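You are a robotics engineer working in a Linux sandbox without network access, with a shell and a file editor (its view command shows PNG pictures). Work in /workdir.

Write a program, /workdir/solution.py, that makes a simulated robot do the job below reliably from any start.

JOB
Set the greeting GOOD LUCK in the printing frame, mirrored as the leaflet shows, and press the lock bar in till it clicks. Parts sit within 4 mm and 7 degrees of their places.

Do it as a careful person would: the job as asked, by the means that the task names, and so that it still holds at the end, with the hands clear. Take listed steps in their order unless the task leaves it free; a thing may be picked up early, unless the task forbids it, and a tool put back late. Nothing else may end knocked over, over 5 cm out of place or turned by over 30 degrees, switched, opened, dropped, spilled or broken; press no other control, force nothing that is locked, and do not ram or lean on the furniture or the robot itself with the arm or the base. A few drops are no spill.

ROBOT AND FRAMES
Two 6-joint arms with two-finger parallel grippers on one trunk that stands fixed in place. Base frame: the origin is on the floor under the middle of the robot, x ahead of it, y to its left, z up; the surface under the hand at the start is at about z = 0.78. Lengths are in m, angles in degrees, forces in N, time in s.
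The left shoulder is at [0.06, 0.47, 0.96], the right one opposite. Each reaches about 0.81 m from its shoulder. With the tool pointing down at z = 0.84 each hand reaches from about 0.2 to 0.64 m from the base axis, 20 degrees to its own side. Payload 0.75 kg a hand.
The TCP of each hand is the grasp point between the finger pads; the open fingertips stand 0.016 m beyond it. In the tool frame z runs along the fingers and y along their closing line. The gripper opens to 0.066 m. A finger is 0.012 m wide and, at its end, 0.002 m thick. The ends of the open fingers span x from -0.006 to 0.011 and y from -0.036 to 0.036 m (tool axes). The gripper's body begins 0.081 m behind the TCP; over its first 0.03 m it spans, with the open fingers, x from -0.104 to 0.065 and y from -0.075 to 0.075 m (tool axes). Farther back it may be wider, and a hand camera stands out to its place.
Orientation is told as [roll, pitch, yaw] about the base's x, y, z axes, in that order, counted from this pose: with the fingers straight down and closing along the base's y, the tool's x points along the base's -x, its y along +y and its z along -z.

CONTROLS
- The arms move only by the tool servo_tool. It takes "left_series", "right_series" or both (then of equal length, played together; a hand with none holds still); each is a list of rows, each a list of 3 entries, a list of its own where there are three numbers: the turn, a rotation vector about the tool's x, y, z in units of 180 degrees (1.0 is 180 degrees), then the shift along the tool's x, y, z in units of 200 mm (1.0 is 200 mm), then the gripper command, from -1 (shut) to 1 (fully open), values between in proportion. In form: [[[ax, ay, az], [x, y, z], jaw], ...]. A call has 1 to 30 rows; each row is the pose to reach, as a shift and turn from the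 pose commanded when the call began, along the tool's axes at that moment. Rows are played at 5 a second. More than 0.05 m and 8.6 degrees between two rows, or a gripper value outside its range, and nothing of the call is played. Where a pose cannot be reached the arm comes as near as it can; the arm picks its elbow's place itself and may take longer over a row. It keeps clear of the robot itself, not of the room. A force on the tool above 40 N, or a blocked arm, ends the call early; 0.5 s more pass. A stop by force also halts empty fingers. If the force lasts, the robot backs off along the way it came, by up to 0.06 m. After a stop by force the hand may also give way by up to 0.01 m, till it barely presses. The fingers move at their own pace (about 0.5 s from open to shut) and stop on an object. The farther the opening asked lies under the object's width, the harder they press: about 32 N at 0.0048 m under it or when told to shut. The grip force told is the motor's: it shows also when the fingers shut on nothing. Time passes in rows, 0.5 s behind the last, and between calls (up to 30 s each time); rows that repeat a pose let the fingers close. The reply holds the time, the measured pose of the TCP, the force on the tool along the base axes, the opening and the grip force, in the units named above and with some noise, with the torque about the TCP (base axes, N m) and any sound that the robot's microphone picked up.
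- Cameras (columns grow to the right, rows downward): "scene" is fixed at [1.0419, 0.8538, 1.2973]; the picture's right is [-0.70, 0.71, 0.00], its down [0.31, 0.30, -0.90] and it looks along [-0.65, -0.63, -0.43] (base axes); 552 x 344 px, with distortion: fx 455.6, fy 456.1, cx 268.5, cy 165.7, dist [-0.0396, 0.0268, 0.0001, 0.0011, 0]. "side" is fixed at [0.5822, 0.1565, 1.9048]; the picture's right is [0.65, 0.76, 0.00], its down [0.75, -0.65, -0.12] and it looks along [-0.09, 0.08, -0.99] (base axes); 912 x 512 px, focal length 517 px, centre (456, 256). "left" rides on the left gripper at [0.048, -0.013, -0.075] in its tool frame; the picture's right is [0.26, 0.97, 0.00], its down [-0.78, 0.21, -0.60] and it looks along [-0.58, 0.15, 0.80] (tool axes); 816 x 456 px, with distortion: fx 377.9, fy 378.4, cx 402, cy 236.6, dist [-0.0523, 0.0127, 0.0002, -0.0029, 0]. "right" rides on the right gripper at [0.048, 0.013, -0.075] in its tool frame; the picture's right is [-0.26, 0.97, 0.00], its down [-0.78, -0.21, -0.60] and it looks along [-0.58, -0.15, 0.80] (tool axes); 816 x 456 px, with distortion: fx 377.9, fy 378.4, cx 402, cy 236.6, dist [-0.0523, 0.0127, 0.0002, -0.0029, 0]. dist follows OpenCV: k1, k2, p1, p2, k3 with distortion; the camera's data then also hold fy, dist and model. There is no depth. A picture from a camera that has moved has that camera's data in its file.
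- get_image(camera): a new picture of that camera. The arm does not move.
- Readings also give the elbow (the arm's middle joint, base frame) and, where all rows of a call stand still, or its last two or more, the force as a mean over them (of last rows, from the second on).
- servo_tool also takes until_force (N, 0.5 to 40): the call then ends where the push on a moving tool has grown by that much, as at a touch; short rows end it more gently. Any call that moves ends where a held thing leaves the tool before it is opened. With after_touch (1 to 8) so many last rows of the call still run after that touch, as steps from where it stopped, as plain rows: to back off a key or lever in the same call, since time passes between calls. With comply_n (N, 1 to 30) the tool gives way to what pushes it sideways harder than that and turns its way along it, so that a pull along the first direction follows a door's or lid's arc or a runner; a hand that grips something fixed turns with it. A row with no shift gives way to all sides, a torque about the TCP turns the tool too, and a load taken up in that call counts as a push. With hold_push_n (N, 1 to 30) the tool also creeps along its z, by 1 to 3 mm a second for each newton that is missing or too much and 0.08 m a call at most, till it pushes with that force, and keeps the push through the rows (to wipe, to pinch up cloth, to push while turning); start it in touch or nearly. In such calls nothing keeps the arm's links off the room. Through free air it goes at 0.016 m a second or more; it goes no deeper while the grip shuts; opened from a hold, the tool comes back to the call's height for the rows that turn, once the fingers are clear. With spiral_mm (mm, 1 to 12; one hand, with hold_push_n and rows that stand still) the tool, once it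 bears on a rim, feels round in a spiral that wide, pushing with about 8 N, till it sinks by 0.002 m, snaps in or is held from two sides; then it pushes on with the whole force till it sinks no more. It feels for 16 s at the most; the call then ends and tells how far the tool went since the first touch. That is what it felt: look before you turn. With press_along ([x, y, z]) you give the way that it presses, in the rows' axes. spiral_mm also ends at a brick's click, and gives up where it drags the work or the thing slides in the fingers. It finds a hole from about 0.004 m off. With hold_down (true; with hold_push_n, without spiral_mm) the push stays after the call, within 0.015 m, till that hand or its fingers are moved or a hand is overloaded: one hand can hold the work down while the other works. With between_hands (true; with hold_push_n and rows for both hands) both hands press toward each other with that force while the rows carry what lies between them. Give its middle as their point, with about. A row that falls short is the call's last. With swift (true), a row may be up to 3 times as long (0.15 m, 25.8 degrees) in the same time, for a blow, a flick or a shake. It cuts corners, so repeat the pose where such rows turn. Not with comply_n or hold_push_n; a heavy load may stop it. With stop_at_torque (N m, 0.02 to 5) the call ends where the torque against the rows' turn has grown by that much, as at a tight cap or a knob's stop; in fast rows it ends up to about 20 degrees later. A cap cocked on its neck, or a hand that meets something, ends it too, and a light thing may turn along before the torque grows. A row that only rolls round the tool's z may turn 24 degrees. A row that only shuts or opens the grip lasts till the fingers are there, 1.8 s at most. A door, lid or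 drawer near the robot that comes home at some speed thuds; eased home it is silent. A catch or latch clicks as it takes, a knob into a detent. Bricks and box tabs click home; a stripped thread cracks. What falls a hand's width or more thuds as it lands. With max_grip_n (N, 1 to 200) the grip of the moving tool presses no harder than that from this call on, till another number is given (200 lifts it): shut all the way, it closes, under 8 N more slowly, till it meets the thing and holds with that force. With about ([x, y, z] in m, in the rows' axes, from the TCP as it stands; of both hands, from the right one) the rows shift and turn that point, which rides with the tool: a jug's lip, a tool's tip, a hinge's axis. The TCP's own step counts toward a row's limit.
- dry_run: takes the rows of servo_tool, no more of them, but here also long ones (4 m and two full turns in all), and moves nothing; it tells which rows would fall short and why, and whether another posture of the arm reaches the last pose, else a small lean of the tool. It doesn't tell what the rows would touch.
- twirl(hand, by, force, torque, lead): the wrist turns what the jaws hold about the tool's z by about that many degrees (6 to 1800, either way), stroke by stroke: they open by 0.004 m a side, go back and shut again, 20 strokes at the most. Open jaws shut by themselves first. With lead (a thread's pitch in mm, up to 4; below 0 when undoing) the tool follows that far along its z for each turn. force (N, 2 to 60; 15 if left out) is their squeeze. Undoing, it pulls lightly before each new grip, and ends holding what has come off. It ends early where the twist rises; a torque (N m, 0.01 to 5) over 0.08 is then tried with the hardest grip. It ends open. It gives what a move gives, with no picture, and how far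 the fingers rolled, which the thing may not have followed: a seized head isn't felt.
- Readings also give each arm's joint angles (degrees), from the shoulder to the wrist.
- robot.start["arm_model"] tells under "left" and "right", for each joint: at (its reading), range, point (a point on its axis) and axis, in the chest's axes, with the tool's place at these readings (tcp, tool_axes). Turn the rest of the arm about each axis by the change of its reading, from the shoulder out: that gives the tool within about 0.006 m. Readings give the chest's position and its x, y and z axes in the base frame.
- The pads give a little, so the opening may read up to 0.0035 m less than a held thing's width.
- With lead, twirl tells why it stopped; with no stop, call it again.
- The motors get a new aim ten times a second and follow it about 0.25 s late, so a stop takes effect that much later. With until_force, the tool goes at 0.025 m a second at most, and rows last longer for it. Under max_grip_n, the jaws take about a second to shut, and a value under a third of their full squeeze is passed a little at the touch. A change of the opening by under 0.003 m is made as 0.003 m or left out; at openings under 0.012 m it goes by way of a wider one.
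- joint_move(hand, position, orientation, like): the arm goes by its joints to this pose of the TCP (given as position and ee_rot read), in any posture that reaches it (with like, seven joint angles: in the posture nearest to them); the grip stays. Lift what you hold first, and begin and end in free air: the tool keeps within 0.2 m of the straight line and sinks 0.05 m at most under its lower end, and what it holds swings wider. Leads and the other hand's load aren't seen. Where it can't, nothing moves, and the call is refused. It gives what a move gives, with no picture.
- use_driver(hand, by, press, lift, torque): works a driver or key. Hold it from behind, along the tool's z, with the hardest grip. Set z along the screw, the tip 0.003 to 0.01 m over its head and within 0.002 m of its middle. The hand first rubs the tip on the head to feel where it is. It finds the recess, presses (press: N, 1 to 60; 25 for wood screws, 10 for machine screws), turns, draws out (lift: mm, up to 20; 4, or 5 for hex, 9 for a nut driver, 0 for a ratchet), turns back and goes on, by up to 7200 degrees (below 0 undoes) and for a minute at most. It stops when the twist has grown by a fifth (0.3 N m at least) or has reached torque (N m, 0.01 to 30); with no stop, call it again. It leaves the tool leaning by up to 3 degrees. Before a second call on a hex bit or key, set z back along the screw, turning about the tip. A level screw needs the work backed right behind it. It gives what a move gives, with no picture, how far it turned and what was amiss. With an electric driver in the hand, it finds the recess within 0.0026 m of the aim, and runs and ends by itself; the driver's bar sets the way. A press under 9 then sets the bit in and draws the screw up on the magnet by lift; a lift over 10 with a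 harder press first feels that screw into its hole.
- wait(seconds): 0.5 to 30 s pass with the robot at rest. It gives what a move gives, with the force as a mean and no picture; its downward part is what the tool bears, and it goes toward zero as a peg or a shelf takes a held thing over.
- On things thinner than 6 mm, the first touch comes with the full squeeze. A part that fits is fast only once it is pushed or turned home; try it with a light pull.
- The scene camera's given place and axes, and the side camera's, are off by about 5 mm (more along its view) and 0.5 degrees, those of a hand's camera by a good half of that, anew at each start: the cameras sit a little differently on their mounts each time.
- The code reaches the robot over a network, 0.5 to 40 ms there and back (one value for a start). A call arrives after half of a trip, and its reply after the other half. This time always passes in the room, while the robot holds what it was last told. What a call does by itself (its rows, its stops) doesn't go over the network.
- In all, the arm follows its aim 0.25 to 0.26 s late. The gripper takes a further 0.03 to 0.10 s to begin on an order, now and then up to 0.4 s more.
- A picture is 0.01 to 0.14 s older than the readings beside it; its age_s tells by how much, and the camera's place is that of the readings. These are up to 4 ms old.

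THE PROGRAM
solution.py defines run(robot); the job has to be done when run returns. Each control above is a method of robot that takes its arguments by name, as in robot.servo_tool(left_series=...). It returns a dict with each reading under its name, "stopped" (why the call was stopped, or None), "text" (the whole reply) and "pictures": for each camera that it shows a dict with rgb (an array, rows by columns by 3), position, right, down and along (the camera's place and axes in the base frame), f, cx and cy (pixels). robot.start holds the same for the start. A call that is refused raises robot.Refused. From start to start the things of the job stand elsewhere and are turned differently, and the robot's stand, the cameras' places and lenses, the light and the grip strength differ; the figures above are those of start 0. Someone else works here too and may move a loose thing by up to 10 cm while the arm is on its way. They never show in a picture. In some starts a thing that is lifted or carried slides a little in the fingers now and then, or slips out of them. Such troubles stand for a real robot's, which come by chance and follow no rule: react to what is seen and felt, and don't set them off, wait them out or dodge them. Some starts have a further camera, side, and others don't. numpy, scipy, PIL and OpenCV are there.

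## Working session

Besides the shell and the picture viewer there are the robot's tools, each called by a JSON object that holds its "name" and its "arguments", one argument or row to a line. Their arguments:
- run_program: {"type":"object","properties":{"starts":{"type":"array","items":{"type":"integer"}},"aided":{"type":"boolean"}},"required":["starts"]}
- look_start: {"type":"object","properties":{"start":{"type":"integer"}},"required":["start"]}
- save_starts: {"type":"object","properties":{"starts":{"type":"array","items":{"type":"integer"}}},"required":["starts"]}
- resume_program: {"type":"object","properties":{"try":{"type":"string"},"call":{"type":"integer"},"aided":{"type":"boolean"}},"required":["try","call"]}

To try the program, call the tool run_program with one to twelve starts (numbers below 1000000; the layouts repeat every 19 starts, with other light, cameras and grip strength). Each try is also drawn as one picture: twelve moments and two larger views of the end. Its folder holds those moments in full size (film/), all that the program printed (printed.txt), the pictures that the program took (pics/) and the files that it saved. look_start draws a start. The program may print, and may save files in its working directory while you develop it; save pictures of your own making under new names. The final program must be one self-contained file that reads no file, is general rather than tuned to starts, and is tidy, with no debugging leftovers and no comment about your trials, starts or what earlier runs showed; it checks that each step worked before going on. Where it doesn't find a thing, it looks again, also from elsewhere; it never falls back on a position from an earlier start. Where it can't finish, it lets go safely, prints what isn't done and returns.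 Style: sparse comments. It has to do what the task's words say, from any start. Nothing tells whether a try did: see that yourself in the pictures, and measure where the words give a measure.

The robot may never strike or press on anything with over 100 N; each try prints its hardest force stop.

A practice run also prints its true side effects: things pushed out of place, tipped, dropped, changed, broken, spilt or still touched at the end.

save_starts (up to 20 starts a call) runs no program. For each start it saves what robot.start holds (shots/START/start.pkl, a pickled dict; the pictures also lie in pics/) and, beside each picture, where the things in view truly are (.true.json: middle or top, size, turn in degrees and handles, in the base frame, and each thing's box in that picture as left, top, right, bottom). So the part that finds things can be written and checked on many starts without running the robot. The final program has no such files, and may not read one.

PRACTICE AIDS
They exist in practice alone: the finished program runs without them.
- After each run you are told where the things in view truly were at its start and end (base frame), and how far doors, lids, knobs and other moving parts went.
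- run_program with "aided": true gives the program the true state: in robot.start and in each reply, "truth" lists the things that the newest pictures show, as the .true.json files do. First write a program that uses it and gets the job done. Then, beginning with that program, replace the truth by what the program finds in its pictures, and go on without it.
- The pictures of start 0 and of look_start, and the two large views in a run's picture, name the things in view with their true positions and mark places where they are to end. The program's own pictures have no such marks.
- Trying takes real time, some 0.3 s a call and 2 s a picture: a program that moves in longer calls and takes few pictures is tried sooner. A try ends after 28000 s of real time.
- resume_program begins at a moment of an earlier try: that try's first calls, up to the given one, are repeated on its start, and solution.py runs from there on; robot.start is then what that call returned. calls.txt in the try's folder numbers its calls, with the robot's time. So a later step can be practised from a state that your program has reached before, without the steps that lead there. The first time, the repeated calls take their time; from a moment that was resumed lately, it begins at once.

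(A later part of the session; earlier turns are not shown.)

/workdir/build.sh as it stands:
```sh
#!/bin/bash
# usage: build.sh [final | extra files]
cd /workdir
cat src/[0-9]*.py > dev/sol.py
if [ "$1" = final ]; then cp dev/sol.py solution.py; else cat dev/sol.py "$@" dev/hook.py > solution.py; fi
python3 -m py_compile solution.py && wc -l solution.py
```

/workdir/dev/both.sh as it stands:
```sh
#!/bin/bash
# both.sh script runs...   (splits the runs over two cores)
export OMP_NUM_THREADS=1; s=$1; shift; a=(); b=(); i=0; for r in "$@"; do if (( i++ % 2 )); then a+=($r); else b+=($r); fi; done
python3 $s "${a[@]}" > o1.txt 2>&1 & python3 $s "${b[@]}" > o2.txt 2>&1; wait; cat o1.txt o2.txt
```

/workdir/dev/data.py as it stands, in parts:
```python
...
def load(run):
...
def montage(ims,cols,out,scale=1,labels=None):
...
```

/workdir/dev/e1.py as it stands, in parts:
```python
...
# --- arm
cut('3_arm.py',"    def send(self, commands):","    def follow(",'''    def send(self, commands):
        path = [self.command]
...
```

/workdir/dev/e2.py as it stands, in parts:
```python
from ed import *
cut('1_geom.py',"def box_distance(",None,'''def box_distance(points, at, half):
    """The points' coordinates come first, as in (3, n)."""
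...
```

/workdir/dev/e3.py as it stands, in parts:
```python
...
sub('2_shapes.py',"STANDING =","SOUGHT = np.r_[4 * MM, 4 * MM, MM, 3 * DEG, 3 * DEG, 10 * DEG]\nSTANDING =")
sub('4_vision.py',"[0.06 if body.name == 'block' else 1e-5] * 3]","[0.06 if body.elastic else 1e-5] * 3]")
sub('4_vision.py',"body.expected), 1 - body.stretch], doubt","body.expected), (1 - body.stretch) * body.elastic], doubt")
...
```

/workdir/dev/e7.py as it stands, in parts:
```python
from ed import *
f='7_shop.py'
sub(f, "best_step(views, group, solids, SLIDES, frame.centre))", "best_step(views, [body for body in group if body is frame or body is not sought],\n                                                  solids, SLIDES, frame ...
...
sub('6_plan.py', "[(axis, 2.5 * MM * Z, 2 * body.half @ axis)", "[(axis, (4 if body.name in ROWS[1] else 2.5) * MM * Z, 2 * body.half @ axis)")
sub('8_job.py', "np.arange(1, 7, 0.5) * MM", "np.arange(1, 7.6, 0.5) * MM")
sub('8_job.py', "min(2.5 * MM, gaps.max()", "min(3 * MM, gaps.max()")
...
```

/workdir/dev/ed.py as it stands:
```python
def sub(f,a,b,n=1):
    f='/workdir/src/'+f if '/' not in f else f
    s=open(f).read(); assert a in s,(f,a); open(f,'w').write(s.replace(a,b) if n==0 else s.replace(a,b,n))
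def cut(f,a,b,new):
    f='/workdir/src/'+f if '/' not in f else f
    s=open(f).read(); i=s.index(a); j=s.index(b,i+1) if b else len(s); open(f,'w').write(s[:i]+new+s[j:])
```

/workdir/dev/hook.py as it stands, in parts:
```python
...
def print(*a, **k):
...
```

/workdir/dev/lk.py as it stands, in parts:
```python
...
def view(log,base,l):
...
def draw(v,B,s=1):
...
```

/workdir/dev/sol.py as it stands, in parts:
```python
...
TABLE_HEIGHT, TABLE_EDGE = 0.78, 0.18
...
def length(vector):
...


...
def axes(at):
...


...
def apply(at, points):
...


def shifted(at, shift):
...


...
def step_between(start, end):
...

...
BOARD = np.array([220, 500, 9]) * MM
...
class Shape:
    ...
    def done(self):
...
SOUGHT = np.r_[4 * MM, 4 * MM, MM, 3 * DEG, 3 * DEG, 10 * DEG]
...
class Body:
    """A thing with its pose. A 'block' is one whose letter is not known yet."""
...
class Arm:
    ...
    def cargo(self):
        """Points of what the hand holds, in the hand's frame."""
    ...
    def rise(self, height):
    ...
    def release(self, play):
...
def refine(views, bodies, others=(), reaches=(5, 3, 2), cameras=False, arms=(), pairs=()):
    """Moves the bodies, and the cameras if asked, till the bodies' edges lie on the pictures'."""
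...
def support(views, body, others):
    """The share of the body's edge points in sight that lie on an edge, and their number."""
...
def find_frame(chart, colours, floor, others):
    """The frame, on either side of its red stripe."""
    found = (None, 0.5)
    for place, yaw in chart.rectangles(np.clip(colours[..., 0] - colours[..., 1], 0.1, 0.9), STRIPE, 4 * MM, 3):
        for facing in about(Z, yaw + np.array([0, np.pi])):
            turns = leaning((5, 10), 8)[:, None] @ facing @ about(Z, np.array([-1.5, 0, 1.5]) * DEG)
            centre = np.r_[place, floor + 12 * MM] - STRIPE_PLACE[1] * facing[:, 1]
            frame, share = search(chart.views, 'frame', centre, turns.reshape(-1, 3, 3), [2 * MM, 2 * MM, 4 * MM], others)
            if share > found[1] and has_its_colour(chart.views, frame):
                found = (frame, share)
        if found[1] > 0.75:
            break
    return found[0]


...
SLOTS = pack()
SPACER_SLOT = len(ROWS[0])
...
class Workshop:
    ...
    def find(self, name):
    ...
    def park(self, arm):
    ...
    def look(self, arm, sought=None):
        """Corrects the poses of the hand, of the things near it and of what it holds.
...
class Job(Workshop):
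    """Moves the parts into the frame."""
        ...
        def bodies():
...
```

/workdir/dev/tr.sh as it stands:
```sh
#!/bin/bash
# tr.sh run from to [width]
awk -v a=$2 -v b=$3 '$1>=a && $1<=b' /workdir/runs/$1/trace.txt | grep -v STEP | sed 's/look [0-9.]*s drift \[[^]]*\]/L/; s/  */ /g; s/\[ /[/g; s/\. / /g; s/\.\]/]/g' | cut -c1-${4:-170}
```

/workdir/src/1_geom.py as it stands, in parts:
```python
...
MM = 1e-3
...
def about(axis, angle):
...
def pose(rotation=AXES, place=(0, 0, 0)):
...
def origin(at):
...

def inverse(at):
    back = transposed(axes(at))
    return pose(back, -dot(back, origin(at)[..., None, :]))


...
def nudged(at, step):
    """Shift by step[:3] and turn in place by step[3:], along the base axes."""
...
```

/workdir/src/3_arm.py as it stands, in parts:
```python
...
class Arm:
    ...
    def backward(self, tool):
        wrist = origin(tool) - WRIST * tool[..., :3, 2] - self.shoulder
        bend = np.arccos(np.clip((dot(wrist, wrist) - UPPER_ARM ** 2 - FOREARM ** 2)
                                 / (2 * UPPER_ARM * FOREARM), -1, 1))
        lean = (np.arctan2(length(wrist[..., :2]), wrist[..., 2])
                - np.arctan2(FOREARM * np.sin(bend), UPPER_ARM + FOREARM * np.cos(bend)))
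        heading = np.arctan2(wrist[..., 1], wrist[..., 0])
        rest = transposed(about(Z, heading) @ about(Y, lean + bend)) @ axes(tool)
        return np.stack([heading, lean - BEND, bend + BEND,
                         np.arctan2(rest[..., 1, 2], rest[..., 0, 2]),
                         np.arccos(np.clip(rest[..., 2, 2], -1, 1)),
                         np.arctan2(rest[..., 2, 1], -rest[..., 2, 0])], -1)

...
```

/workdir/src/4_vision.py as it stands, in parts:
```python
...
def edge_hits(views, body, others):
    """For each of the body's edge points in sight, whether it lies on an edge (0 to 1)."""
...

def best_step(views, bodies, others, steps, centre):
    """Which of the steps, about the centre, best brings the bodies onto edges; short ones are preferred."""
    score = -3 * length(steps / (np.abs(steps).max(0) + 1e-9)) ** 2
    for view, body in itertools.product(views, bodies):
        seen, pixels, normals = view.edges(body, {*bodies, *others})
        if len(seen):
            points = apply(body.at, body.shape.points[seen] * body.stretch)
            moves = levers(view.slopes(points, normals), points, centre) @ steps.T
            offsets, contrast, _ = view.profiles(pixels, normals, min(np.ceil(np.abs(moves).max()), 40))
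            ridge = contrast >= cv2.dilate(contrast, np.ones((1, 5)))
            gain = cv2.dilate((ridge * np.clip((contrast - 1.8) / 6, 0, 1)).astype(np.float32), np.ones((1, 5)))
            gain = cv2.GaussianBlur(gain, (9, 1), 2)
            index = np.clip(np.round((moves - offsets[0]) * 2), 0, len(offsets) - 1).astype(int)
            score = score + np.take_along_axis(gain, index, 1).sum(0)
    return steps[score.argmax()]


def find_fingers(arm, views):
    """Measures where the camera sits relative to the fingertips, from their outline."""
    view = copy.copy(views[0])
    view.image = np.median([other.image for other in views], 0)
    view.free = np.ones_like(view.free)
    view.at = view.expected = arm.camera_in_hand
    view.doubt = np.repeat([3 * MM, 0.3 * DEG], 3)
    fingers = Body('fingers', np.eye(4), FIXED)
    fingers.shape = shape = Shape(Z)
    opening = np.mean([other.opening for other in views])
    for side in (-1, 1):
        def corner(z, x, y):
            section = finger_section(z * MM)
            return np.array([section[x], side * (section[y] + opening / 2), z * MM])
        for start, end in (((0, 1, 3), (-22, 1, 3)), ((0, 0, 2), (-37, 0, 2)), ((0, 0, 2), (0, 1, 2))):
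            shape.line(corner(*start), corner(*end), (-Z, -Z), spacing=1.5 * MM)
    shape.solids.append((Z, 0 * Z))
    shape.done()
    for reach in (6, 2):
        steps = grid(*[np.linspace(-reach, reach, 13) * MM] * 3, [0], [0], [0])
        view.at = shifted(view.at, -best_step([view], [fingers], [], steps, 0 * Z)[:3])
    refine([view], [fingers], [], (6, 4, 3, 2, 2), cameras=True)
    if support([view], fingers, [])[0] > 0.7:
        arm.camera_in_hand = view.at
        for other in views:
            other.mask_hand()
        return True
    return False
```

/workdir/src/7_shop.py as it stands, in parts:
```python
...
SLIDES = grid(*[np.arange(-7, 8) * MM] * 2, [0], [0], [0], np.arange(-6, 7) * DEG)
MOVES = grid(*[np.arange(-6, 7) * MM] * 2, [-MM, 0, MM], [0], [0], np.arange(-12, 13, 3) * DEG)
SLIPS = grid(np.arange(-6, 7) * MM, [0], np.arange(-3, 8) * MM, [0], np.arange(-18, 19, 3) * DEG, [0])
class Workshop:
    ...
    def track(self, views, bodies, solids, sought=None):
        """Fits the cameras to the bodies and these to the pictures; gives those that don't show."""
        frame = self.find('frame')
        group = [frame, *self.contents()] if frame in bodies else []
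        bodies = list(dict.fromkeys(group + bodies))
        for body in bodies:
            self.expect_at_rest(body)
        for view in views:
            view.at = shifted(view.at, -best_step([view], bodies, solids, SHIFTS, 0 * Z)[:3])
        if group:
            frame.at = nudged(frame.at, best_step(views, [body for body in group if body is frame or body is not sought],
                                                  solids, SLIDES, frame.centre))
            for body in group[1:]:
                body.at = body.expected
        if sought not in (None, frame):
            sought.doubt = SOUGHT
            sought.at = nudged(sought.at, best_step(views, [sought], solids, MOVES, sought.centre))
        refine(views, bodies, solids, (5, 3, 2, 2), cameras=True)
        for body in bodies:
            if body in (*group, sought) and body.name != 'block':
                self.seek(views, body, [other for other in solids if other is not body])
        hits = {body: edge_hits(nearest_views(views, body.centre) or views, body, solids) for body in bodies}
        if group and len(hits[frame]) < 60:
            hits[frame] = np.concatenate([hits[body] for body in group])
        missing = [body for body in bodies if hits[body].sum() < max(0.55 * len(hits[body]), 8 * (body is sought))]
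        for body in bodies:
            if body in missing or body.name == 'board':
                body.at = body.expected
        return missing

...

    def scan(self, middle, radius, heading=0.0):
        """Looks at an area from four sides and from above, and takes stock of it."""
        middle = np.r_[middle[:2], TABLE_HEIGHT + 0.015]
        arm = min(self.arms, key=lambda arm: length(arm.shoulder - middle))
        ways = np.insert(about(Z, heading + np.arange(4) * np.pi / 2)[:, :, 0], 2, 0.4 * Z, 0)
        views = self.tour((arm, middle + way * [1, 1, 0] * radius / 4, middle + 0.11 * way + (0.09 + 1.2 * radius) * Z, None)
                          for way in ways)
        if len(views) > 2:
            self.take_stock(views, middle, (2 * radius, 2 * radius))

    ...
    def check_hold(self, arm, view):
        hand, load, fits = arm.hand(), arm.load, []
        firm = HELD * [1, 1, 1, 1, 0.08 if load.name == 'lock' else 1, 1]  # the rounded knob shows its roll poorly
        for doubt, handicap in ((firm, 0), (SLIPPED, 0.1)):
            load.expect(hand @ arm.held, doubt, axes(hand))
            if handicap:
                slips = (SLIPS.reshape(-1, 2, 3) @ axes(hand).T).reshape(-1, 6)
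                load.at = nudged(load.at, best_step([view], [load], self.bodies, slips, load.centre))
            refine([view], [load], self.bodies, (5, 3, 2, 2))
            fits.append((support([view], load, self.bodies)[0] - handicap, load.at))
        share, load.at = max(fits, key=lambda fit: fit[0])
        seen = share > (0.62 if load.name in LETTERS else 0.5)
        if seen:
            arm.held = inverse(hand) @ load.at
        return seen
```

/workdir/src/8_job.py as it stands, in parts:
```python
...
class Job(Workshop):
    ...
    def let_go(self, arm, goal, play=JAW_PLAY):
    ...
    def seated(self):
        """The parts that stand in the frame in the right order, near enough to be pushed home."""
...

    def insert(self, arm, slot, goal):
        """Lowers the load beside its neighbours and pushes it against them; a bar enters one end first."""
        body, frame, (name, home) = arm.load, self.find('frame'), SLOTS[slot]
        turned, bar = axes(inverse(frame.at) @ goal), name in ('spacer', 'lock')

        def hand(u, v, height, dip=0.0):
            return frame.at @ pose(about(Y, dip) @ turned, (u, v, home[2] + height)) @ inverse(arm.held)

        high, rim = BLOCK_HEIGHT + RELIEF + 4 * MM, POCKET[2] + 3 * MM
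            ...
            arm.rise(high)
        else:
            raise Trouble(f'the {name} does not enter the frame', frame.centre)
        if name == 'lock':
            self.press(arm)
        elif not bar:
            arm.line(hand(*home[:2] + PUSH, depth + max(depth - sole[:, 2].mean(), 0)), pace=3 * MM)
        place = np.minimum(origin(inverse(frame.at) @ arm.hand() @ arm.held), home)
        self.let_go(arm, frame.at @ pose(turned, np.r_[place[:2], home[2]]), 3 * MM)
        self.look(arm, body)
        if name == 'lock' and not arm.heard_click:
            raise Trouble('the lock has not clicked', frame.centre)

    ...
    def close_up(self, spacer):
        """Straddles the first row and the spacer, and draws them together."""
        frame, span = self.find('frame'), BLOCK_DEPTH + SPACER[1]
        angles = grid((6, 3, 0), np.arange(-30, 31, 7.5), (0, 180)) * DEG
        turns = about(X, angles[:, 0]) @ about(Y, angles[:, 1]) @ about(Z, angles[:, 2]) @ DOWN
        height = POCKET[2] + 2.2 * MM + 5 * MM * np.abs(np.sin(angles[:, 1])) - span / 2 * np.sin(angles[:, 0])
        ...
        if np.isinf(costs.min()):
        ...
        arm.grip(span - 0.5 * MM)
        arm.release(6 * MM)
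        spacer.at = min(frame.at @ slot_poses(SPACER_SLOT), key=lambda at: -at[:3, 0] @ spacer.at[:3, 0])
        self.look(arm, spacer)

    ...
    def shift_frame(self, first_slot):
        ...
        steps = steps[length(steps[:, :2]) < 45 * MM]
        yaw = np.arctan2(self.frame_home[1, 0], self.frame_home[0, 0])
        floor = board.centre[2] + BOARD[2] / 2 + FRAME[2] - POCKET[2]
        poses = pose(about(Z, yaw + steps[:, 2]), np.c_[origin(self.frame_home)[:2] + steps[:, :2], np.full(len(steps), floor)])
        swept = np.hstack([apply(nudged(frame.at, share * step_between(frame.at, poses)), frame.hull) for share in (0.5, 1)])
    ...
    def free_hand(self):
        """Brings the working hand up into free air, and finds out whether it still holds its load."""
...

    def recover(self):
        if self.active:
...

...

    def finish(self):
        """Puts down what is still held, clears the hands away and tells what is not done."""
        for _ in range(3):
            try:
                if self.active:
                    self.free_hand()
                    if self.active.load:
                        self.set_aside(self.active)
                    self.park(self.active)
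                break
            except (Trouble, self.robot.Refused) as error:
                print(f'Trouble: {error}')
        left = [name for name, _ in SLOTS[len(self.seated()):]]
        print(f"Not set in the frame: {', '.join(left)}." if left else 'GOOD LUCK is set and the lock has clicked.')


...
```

View /workdir/pics/m.png

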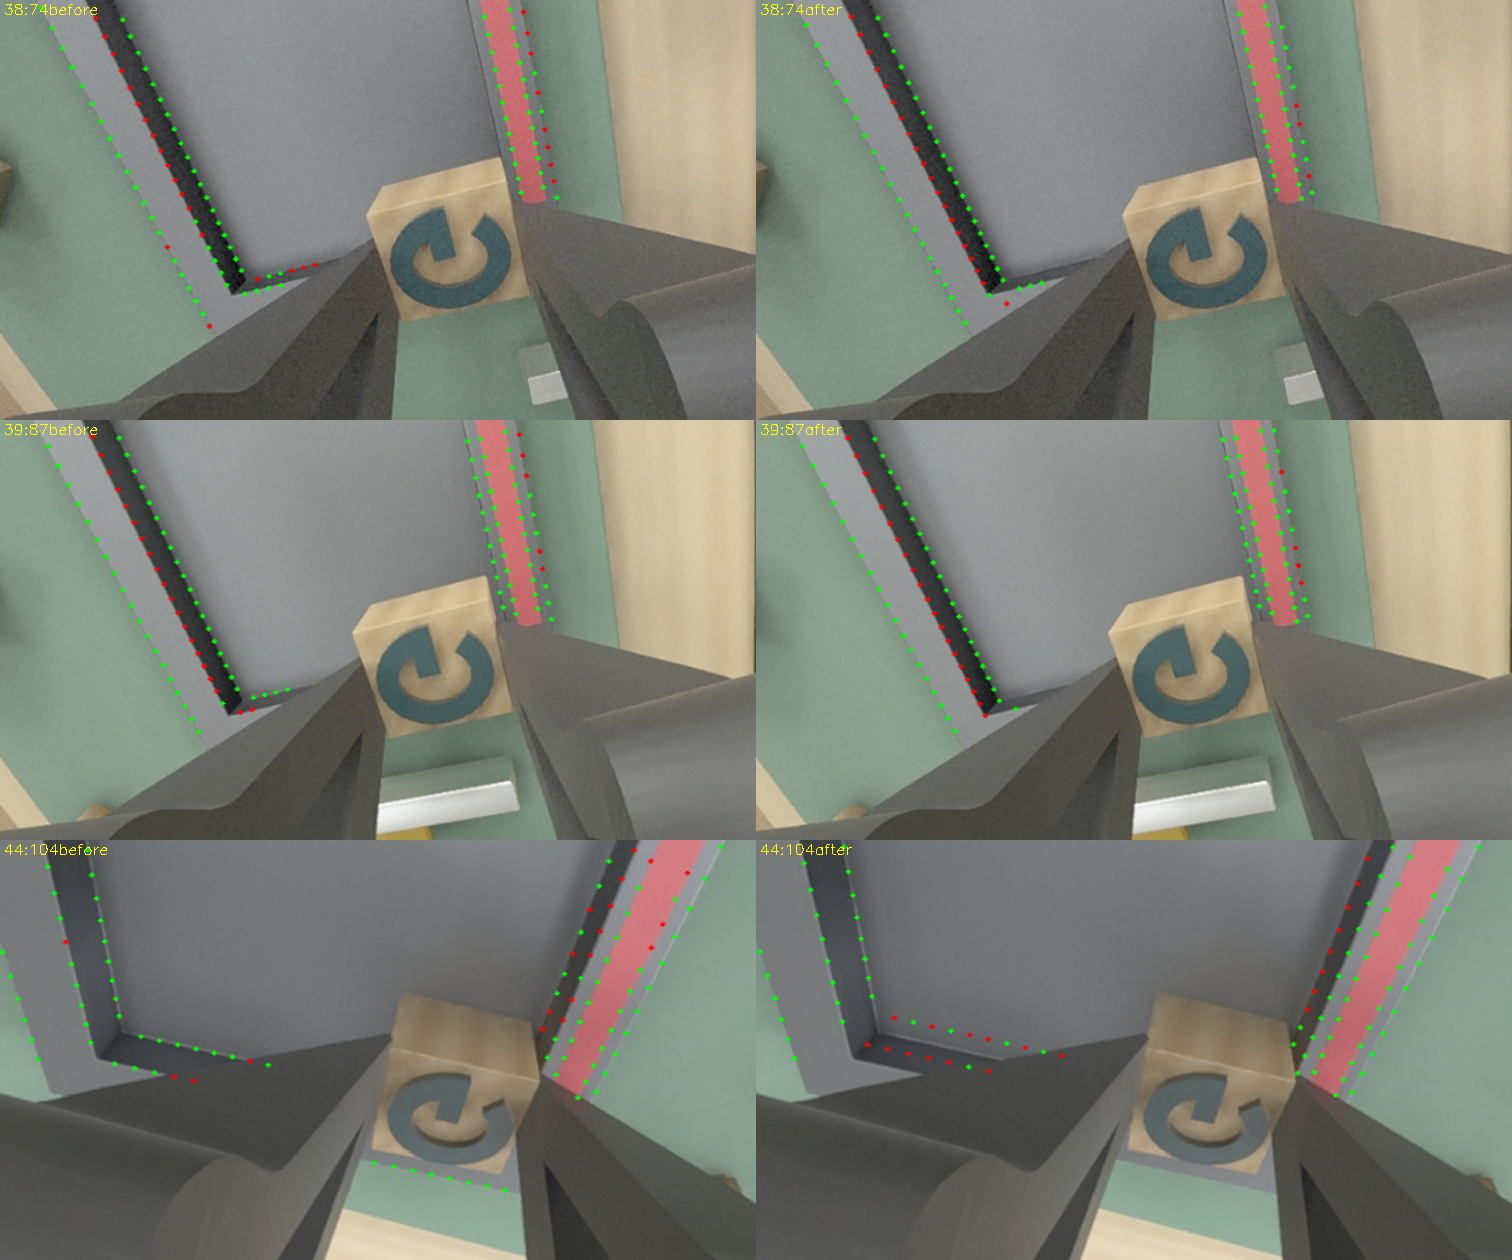

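```bash
cd /workdir/dev; cat > e8.py <<'EOF'
from ed import *
f='7_shop.py'
sub(f, '''        if group:
            frame.at =''', '''        refine(views, bodies, solids, (3, 2), cameras=True)
        if group:
            frame.at =''')
sub(f, "refine(views, bodies, solids, (5, 3, 2, 2), cameras=True)", "refine(views, bodies, solids, (4, 3, 2), cameras=True)")
EOF
python3 e8.py; cd ..; ./build.sh; cd dev; ./both.sh t26.py 017_start{38,46,48,52,54,39} 018_start{41,42,43,44,45,47}
```

```text
2167 solution.py
start46 149:T
start52 184:F(3,-0>3,-0)
start39 87:F(0,-0>3,0) 354:K(-1,6) 365:K(0,5)
start42 261:L(4,-1) 318:L(4,0)
start44 121:G(-0,-7) 125:G(-1,-6) 131:G(-0,-7) 264:G(-1,7) 269:G(-1,7) 280:G(-1,7) 319:G(-1,8)
start47
looks,frame bad,newly,content bad,troubles,cpu [261.    2.    1.   11.    1.  227.8]
start38 74:F(0,-0>-3,0) 92:G(4,1) 95:F(0,-0>-4,-0) 95:G(4,0) 176:T 281:G(2,5) 289:G(2,5) 309:G(1,5) 328:G(1,5) 334:G(1,5) 340:G(1,5) 357:C(3,0)
start48 449:L(-1,3)
start54
start41
start43
start45 313:L(4,1)
looks,frame bad,newly,content bad,troubles,cpu [252.    2.    2.   11.    1.  195.3]
```

```bash
cd /workdir/dev; python3 - <<'EOF'
from ed import *
sub('4_vision.py', "score = -3 * length(steps / (np.abs(steps).max(0) + 1e-9)) ** 2", "score = -5 * np.sqrt(length(steps / (np.abs(steps).max(0) + 1e-9)))")
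EOF
cd ..; ./build.sh; cd dev; ./both.sh t26.py 017_start{38,46,52,39} 018_start{42,43,44,45}
```

```text
2167 solution.py
start46 149:T
start39 87:F(0,-0>3,-0) 90:F(-4,0>-4,2) 354:K(-1,6) 365:K(0,5)
start43 265:s(-1,-4) 265:T
start45 313:L(4,1)
looks,frame bad,newly,content bad,troubles,cpu [209.    2.    1.    4.    2.  183.1]
start38 79:F(-3,0>-4,-0) 92:G(4,1) 95:F(0,-0>-4,-0) 95:G(4,0) 176:T 281:G(2,5) 289:G(2,5) 309:G(1,5) 328:G(1,5) 334:G(1,5) 340:G(1,5) 357:C(3,0)
start52 184:F(3,-0>3,-0)
start42 261:L(4,-1) 318:L(4,0)
start44 121:G(-0,-7) 125:G(-1,-6) 131:G(-0,-7) 264:G(-1,7) 269:G(-1,7) 280:G(-1,7) 319:G(-1,8)
looks,frame bad,newly,content bad,troubles,cpu [199.    3.    1.   18.    1.  185.2]
```

```bash
cd /workdir/dev; export OMP_NUM_THREADS=1; ./tr.sh 018_start43 262 266 200; cat > t31.py <<'EOF'
# debug a look: prints supports at stages
from scans import *
from sol import *
from data import montage
ims=[]
for a in sys.argv[1:]:
    run,n=a.split(':');n=int(n);log,notes,looks,base=lk.load(run);job=S.Job(rb);l=looks[n]
    job.bodies=lk.bodies(l['before']);fr=job.find('frame');f0=fr.at
    arm=job.arms[l['hand']=='right'];v=lk.view(log,base,l);v.expected=l['model'];v.at=l['drift0']@l['model']
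    arm.camera_in_hand=l['cih'];arm.q=l['q'];arm.opening=l['opening'];arm.camera=lambda q,c=None,m=l['model']:m;arm.drift=l['drift0'];v.arm=arm
    if l['load']: arm.load=Body(l['load'][0],l['load'][1]);arm.load.stretch=l['load'][2];arm.load.elastic=False;arm.held=l['held0']
    sought=job.bodies[l['sought']] if l['sought'] else None;job.photo=lambda a:v;s0=sought and sought.at
    def st(tag): print('  ',tag,'fr',(step_between(f0,fr.at)[:3]@axes(f0)*1000)[:2],'%.2f/%d'%support([v],fr,job.bodies+[arm.load]*bool(arm.load)),*(['|',(step_between(s0,sought.at)[:3]@axes(f0)*1000),'%.2f/%d'%support([v],sought,job.bodies)] if sought else []))
    R,B,Q=S.refine,S.best_step,S.search
    def r(*a,**k): R(*a,**k);st('refine')
    def b(*a,**k): x=B(*a,**k);print('   step',x*[1e3,1e3,1e3,57,57,57]);return x
    def q(*a,**k): S.refine=R;x=Q(*a,**k);S.refine=r;print('   search',a[1],(x[0].centre-a[2])@axes(f0)*1000,x[1]);return x
    S.refine,S.best_step,S.search=r,b,q;print(a)
    try: job.look(arm,sought)
    except Trouble as e: print(e)
    S.refine,S.best_step,S.search=R,B,Q;ims.append(lk.draw(v,job.bodies+[arm.load]*bool(arm.load)))
montage(ims,2,'m.png',1,sys.argv[1:])
EOF
python3 t31.py 018_start43:265 017_start39:87
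```

```text
 262 562 grip 19.3 -> 19.0 F 0
 263 564 line 32 uv [-1 0.1 -1.6 -0 -0.3 0.5] F [-1 1 -4]
 264 565 grip 66.0 -> 65.8 F 0
 265 565 L | fr [-0.1 1.5 0.3] | spacer [-2.8 -0.1 0 -0 -0 1.5] s0.94/31 | slot [-0.9 -15.3 -0 0 -0 1.2]
018_start43:265
   step [2. 0. 0. 0. 0. 0.]
   refine fr [-0.2  0.5] 0.86/111 | [-0.9  0.4 -0.1] 0.19/31
   step [0. 0. 0. 0. 0. 0.]
   step [6. 3. 0. 0. 0. 0.]
   refine fr [-0.   1.5] 0.86/111 | [-0.7  8.1  0.3] 0.35/75
   search frame [-0.  0. -0.] 0.8648648648648649
   search spacer [  6.3 -12.3   0. ] 0.2483752363257938
the spacer is not where it was
017_start39:87
   step [ 0. -1.  0.  0.  0.  0.]
   refine fr [-0.1 -0.1] 0.78/110 | [-0.1 -0.1 -0. ] 0.69/134
   step [0. 3. 0. 0. 0. 0.]
   refine fr [-3.  -0.1] 0.75/115 | [-3.  -0.1 -0. ] 0.66/139
   search frame [-0.1 -0.   0. ] 0.753738016149272
   refine fr [-3.  -0.1] 0.75/115 | [-3.  -0.1 -0. ] 0.66/139
   step [0. 0. 0. 0. 0. 0.]
   refine fr [-3.  -0.1] 0.75/115 | [-3.  -0.1 -0. ] 0.66/139
```

```bash
cd /workdir/dev; python3 - <<'EOF'
from ed import *
sub('4_vision.py', "def best_step(views, bodies, others, steps, centre):", "def best_step(views, bodies, others, steps, along=AXES):")
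sub('4_vision.py', '''"""Which of the steps, about the centre, best brings the bodies onto edges; short ones are preferred."""''', '''"""Which of the steps along these axes best brings the bodies onto edges; short ones are preferred."""''')
sub('4_vision.py', "+ 1e-9)))\n", "+ 1e-9)))\n    steps = (steps.reshape(-1, 2, 3) @ along.T).reshape(-1, 6)\n")
sub('4_vision.py', "points, centre) @ steps.T", "points, bodies[0].centre) @ steps.T")
sub('4_vision.py', "[], steps, 0 * Z)", "[], steps)")
f='7_shop.py'
sub(f, "SHIFTS, 0 * Z)", "SHIFTS)")
cut(f, "            frame.at = nudged(frame.at, best_step", "            for body in group[1:]:", '''            riders = [body for body in group[1:] if body is not sought]
            frame.at = nudged(frame.at, best_step(views, [frame, *riders], solids, SLIDES, axes(frame.at)))
''')
sub(f, '''            sought.at = nudged(sought.at, best_step(views, [sought], solids, MOVES, sought.centre))
''', '''            moves = MOVES * [1, 1, 1, 1, 1, 20 * MM / length(sought.half)]
            sought.at = nudged(sought.at, best_step(views, [sought], solids, moves, about(Z, heading(sought.at))))
''')
sub(f, '''                slips = (SLIPS.reshape(-1, 2, 3) @ axes(hand).T).reshape(-1, 6)
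''', '')
sub(f, "self.bodies, slips, load.centre))", "self.bodies, SLIPS, axes(hand)))")
sub(f, "radius, heading=0.0):", "radius, yaw=0.0):")
sub(f, "about(Z, heading + np", "about(Z, yaw + np")
sub('1_geom.py', "def inverse(at):", "def heading(at):\n    return np.arctan2(at[1, 0], at[0, 0])\n\n\ndef inverse(at):")
sub('3_arm.py', "        heading = np.arctan2(wrist", "        swing = np.arctan2(wrist")
sub('3_arm.py', "about(Z, heading)", "about(Z, swing)")
sub('3_arm.py', "np.stack([heading,", "np.stack([swing,")
sub('8_job.py', "        yaw = np.arctan2(self.frame_home[1, 0], self.frame_home[0, 0])\n", "")
sub('8_job.py', "poses = pose(about(Z, yaw + steps[:, 2]), np.c_[origin(self.frame_home)[:2] + steps[:, :2], np.full(len(steps), floor)])", "poses = pose(about(Z, heading(self.frame_home) + steps[:, 2]),\n                     np.c_[origin(self.frame_home)[:2] + steps[:, :2], np.full(len(steps), floor)])")
EOF
cd ..; ./build.sh; cd dev; grep -n "heading" ../src/*.py | cut -c1-100;  ./both.sh t26.py 017_start{38,46,52,39} 018_start{42,43,44,45}
```

```text
2172 solution.py
../src/1_geom.py:78:def heading(at):
../src/7_shop.py:163:            sought.at = nudged(sought.at, best_step(views, [sought], solids, mo
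../src/8_job.py:281:        poses = pose(about(Z, heading(self.frame_home) + steps[:, 2]),
start46 149:T
start39 87:F(0,-0>3,0) 90:F(-4,0>-4,2) 354:K(-1,6) 365:K(0,5)
start43
start45 313:L(4,1)
looks,frame bad,newly,content bad,troubles,cpu [209.    2.    1.    3.    1.  178.1]
start38 74:F(0,-0>4,0) 79:F(-3,0>-4,-0) 92:G(4,1) 95:F(0,-0>-4,-0) 95:G(4,0) 176:T 281:G(2,5) 289:G(2,5) 309:G(1,5) 328:G(1,5) 334:G(1,5) 340:G(1,5) 357:C(3,0)
start52 184:F(3,-0>3,-0)
start42 261:L(4,-1) 318:L(4,0)
start44 121:G(-0,-7) 125:G(-1,-6) 264:G(-1,7) 269:G(-1,7) 280:G(-1,7) 319:G(-1,8)
looks,frame bad,newly,content bad,troubles,cpu [199.    4.    2.   17.    1.  177.8]
```

```bash
cd /workdir/dev; export OMP_NUM_THREADS=1; python3 t31.py 017_start38:74 017_start39:87
```

```text
017_start38:74
   step [ 0. -1.  0.  0.  0.  0.]
   refine fr [-0.3 -0.1] 0.78/104 | [-0.3 -0.1 -0.4] 0.69/128
   step [-0.1  3.   0.   0.   0.   0. ]
   refine fr [-3.6 -0.1] 0.71/108 | [-3.6 -0.1 -0.4] 0.62/132
   search frame [-0.1  0.   0. ] 0.72256549972075
   refine fr [-3.6 -0.1] 0.71/108 | [-3.6 -0.1 -0.4] 0.62/132
   step [ 0.  -1.1  0.9  0.   0.   0. ]
   refine fr [-3.6 -0.1] 0.71/108 | [-3.6 -0.1 -0.4] 0.62/132
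017_start39:87
   step [ 0. -1.  0.  0.  0.  0.]
   refine fr [-0.1 -0.1] 0.78/110 | [-0.1 -0.1 -0. ] 0.69/134
   step [-0.  3. -0.  0.  0.  0.]
   refine fr [-3.  -0.1] 0.74/115 | [-3.  -0.1 -0. ] 0.65/139
   search frame [-0.1 -0.   0. ] 0.7478260869565218
   refine fr [-3.  -0.1] 0.74/115 | [-3.  -0.1 -0. ] 0.65/139
   step [0. 0. 0. 0. 0. 0.]
   refine fr [-3.  -0.1] 0.74/115 | [-3.  -0.1 -0. ] 0.65/139
```

```bash
cd /workdir/dev; python3 - <<'EOF'
from ed import *
f='7_shop.py'
cut(f, "        if group:\n            riders", "        refine(views, bodies, solids, (4, 3, 2), cameras=True)", '''        if group:
            slide(views, [frame, *(body for body in group[1:] if body is not sought)], solids, SLIDES)
        if sought not in (None, frame):
            sought.at, sought.doubt = sought.expected, SOUGHT
            slide(views, [sought], solids, MOVES * [1, 1, 1, 1, 1, 20 * MM / length(sought.half)])
''')
sub(f, "refine(views, bodies, solids, (4, 3, 2), cameras=True)", "refine(views, bodies, solids, (3, 2), cameras=True)")
sub(f, "            sought.at, sought.doubt = sought.expected, SOUGHT\n", "            sought.doubt = SOUGHT\n")
sub('4_vision.py', "def find_fingers(", '''def slide(views, bodies, others, steps):
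    """Moves bodies together by the best of the steps, if they fit better after it."""
    def share():
        return np.mean([0, *np.concatenate([edge_hits(views, body, others) for body in bodies])])

    first, before, poses = bodies[0], share(), [body.at for body in bodies]
    step = best_step(views, bodies, others, steps, about(Z, heading(first.at)))
    if step.any():
        motion = nudged(first.at, step) @ inverse(first.at)
        for body in bodies:
            body.at = motion @ body.at
        refine(views, bodies, others, (4, 3, 2))
        if share() < before + 0.02:
            for body, at in zip(bodies, poses):
                body.at = at


def find_fingers(''')
EOF
cd ..; ./build.sh; sed -n '/def track/,/def take_stock/p' src/7_shop.py; cd dev;  ./both.sh t26.py 017_start{38,46,52,39} 018_start{42,43,44,45}
```

```text
2185 solution.py
    def track(self, views, bodies, solids, sought=None):
        """Fits the cameras to the bodies and these to the pictures; gives those that don't show."""
        frame = self.find('frame')
        group = [frame, *self.contents()] if frame in bodies else []
        bodies = list(dict.fromkeys(group + bodies))
        for body in bodies:
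            self.expect_at_rest(body)
        for view in views:
            view.at = shifted(view.at, -best_step([view], bodies, solids, SHIFTS)[:3])
        refine(views, bodies, solids, (3, 2), cameras=True)
        if group:
            slide(views, [frame, *(body for body in group[1:] if body is not sought)], solids, SLIDES)
        if sought not in (None, frame):
            sought.doubt = SOUGHT
            slide(views, [sought], solids, MOVES * [1, 1, 1, 1, 1, 20 * MM / length(sought.half)])
        refine(views, bodies, solids, (3, 2), cameras=True)
        for body in bodies:
            if body in (*group, sought) and body.name != 'block':
                self.seek(views, body, [other for other in solids if other is not body])
        hits = {body: edge_hits(nearest_views(views, body.centre) or views, body, solids) for body in bodies}
        if group and len(hits[frame]) < 60:
            hits[frame] = np.concatenate([hits[body] for body in group])
        missing = [body for body in bodies if hits[body].sum() < max(0.55 * len(hits[body]), 8 * (body is sought))]
        for body in bodies:
            if body in missing or body.name == 'board':
                body.at = body.expected
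        return missing

    def take_stock(self, views, middle, size):
start46 149:T
start39 90:F(-4,0>-4,2)
start43
start45 313:L(4,1)
looks,frame bad,newly,content bad,troubles,cpu [209.    1.    0.    1.    1.  166.3]
start38 79:F(-3,0>-4,-0) 92:G(4,1) 95:F(0,-0>-4,-0) 95:G(4,0) 176:T 237:G(2,5) 245:G(2,5) 250:G(2,5) 281:G(2,5) 289:G(2,5) 312:G(1,5) 328:G(1,5) 334:G(1,4) 340:G(1,5)
start52 184:F(3,-0>3,-0)
start42 261:L(4,-1) 279:L(5,-0) 318:L(4,0)
start44 121:G(-0,-7) 125:G(-0,-7) 269:G(-1,7) 280:G(-1,7) 319:G(-1,8)
looks,frame bad,newly,content bad,troubles,cpu [199.    3.    1.   19.    1.  166.3]
```

```bash
cd /workdir/dev; python3 - <<'EOF'
from ed import *
f='8_job.py'
sub(f, "    def insert(self", '''    def note_push(self, slot, lag):
        """The parts before a slot can't lag behind their places by more than its part does."""
        frame = self.find('frame')
        for body, (_, home) in zip(self.seated(), SLOTS[:slot]):
            k = int(abs(home[1] - SLOTS[slot][1][1]) > 5 * MM)
            body.at = shifted(body.at, max((home - lag - origin(inverse(frame.at) @ body.at))[k], 0) * frame.at[:3, k])

    def insert(self''')
sub(f, "        self.let_go(arm, frame.at @ pose(turned", "        self.note_push(slot, home - place)\n        self.let_go(arm, frame.at @ pose(turned")
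sub(f, "        arm.release(6 * MM)\n", "        arm.release(6 * MM)\n        self.note_push(SPACER_SLOT, 0 * Z)\n")
cut(f, "    def finish(self)", "        left = [name", '''    def finish(self):
        """Puts down what is still held, clears the hands away and tells what is not done."""
        for rid in (self.set_aside, self.set_aside, self.set_down) if self.active else ():
            try:
                self.free_hand()
                if self.active.load:
                    rid(self.active)
                self.park(self.active)
                break
            except (Trouble, self.robot.Refused) as error:
                print(f'Trouble: {error}')
''')
sub(f, "    def recover(self)", '''    def set_down(self, arm):
        arm.rise(TABLE_HEIGHT + BOARD[2] + 2 * MM - apply(arm.hand(), arm.cargo())[:, 2].min())
        self.let_go(arm, arm.hand() @ arm.held)

    def recover(self)''')
EOF
cd ..; ./build.sh
```

```text
2197 solution.py
```

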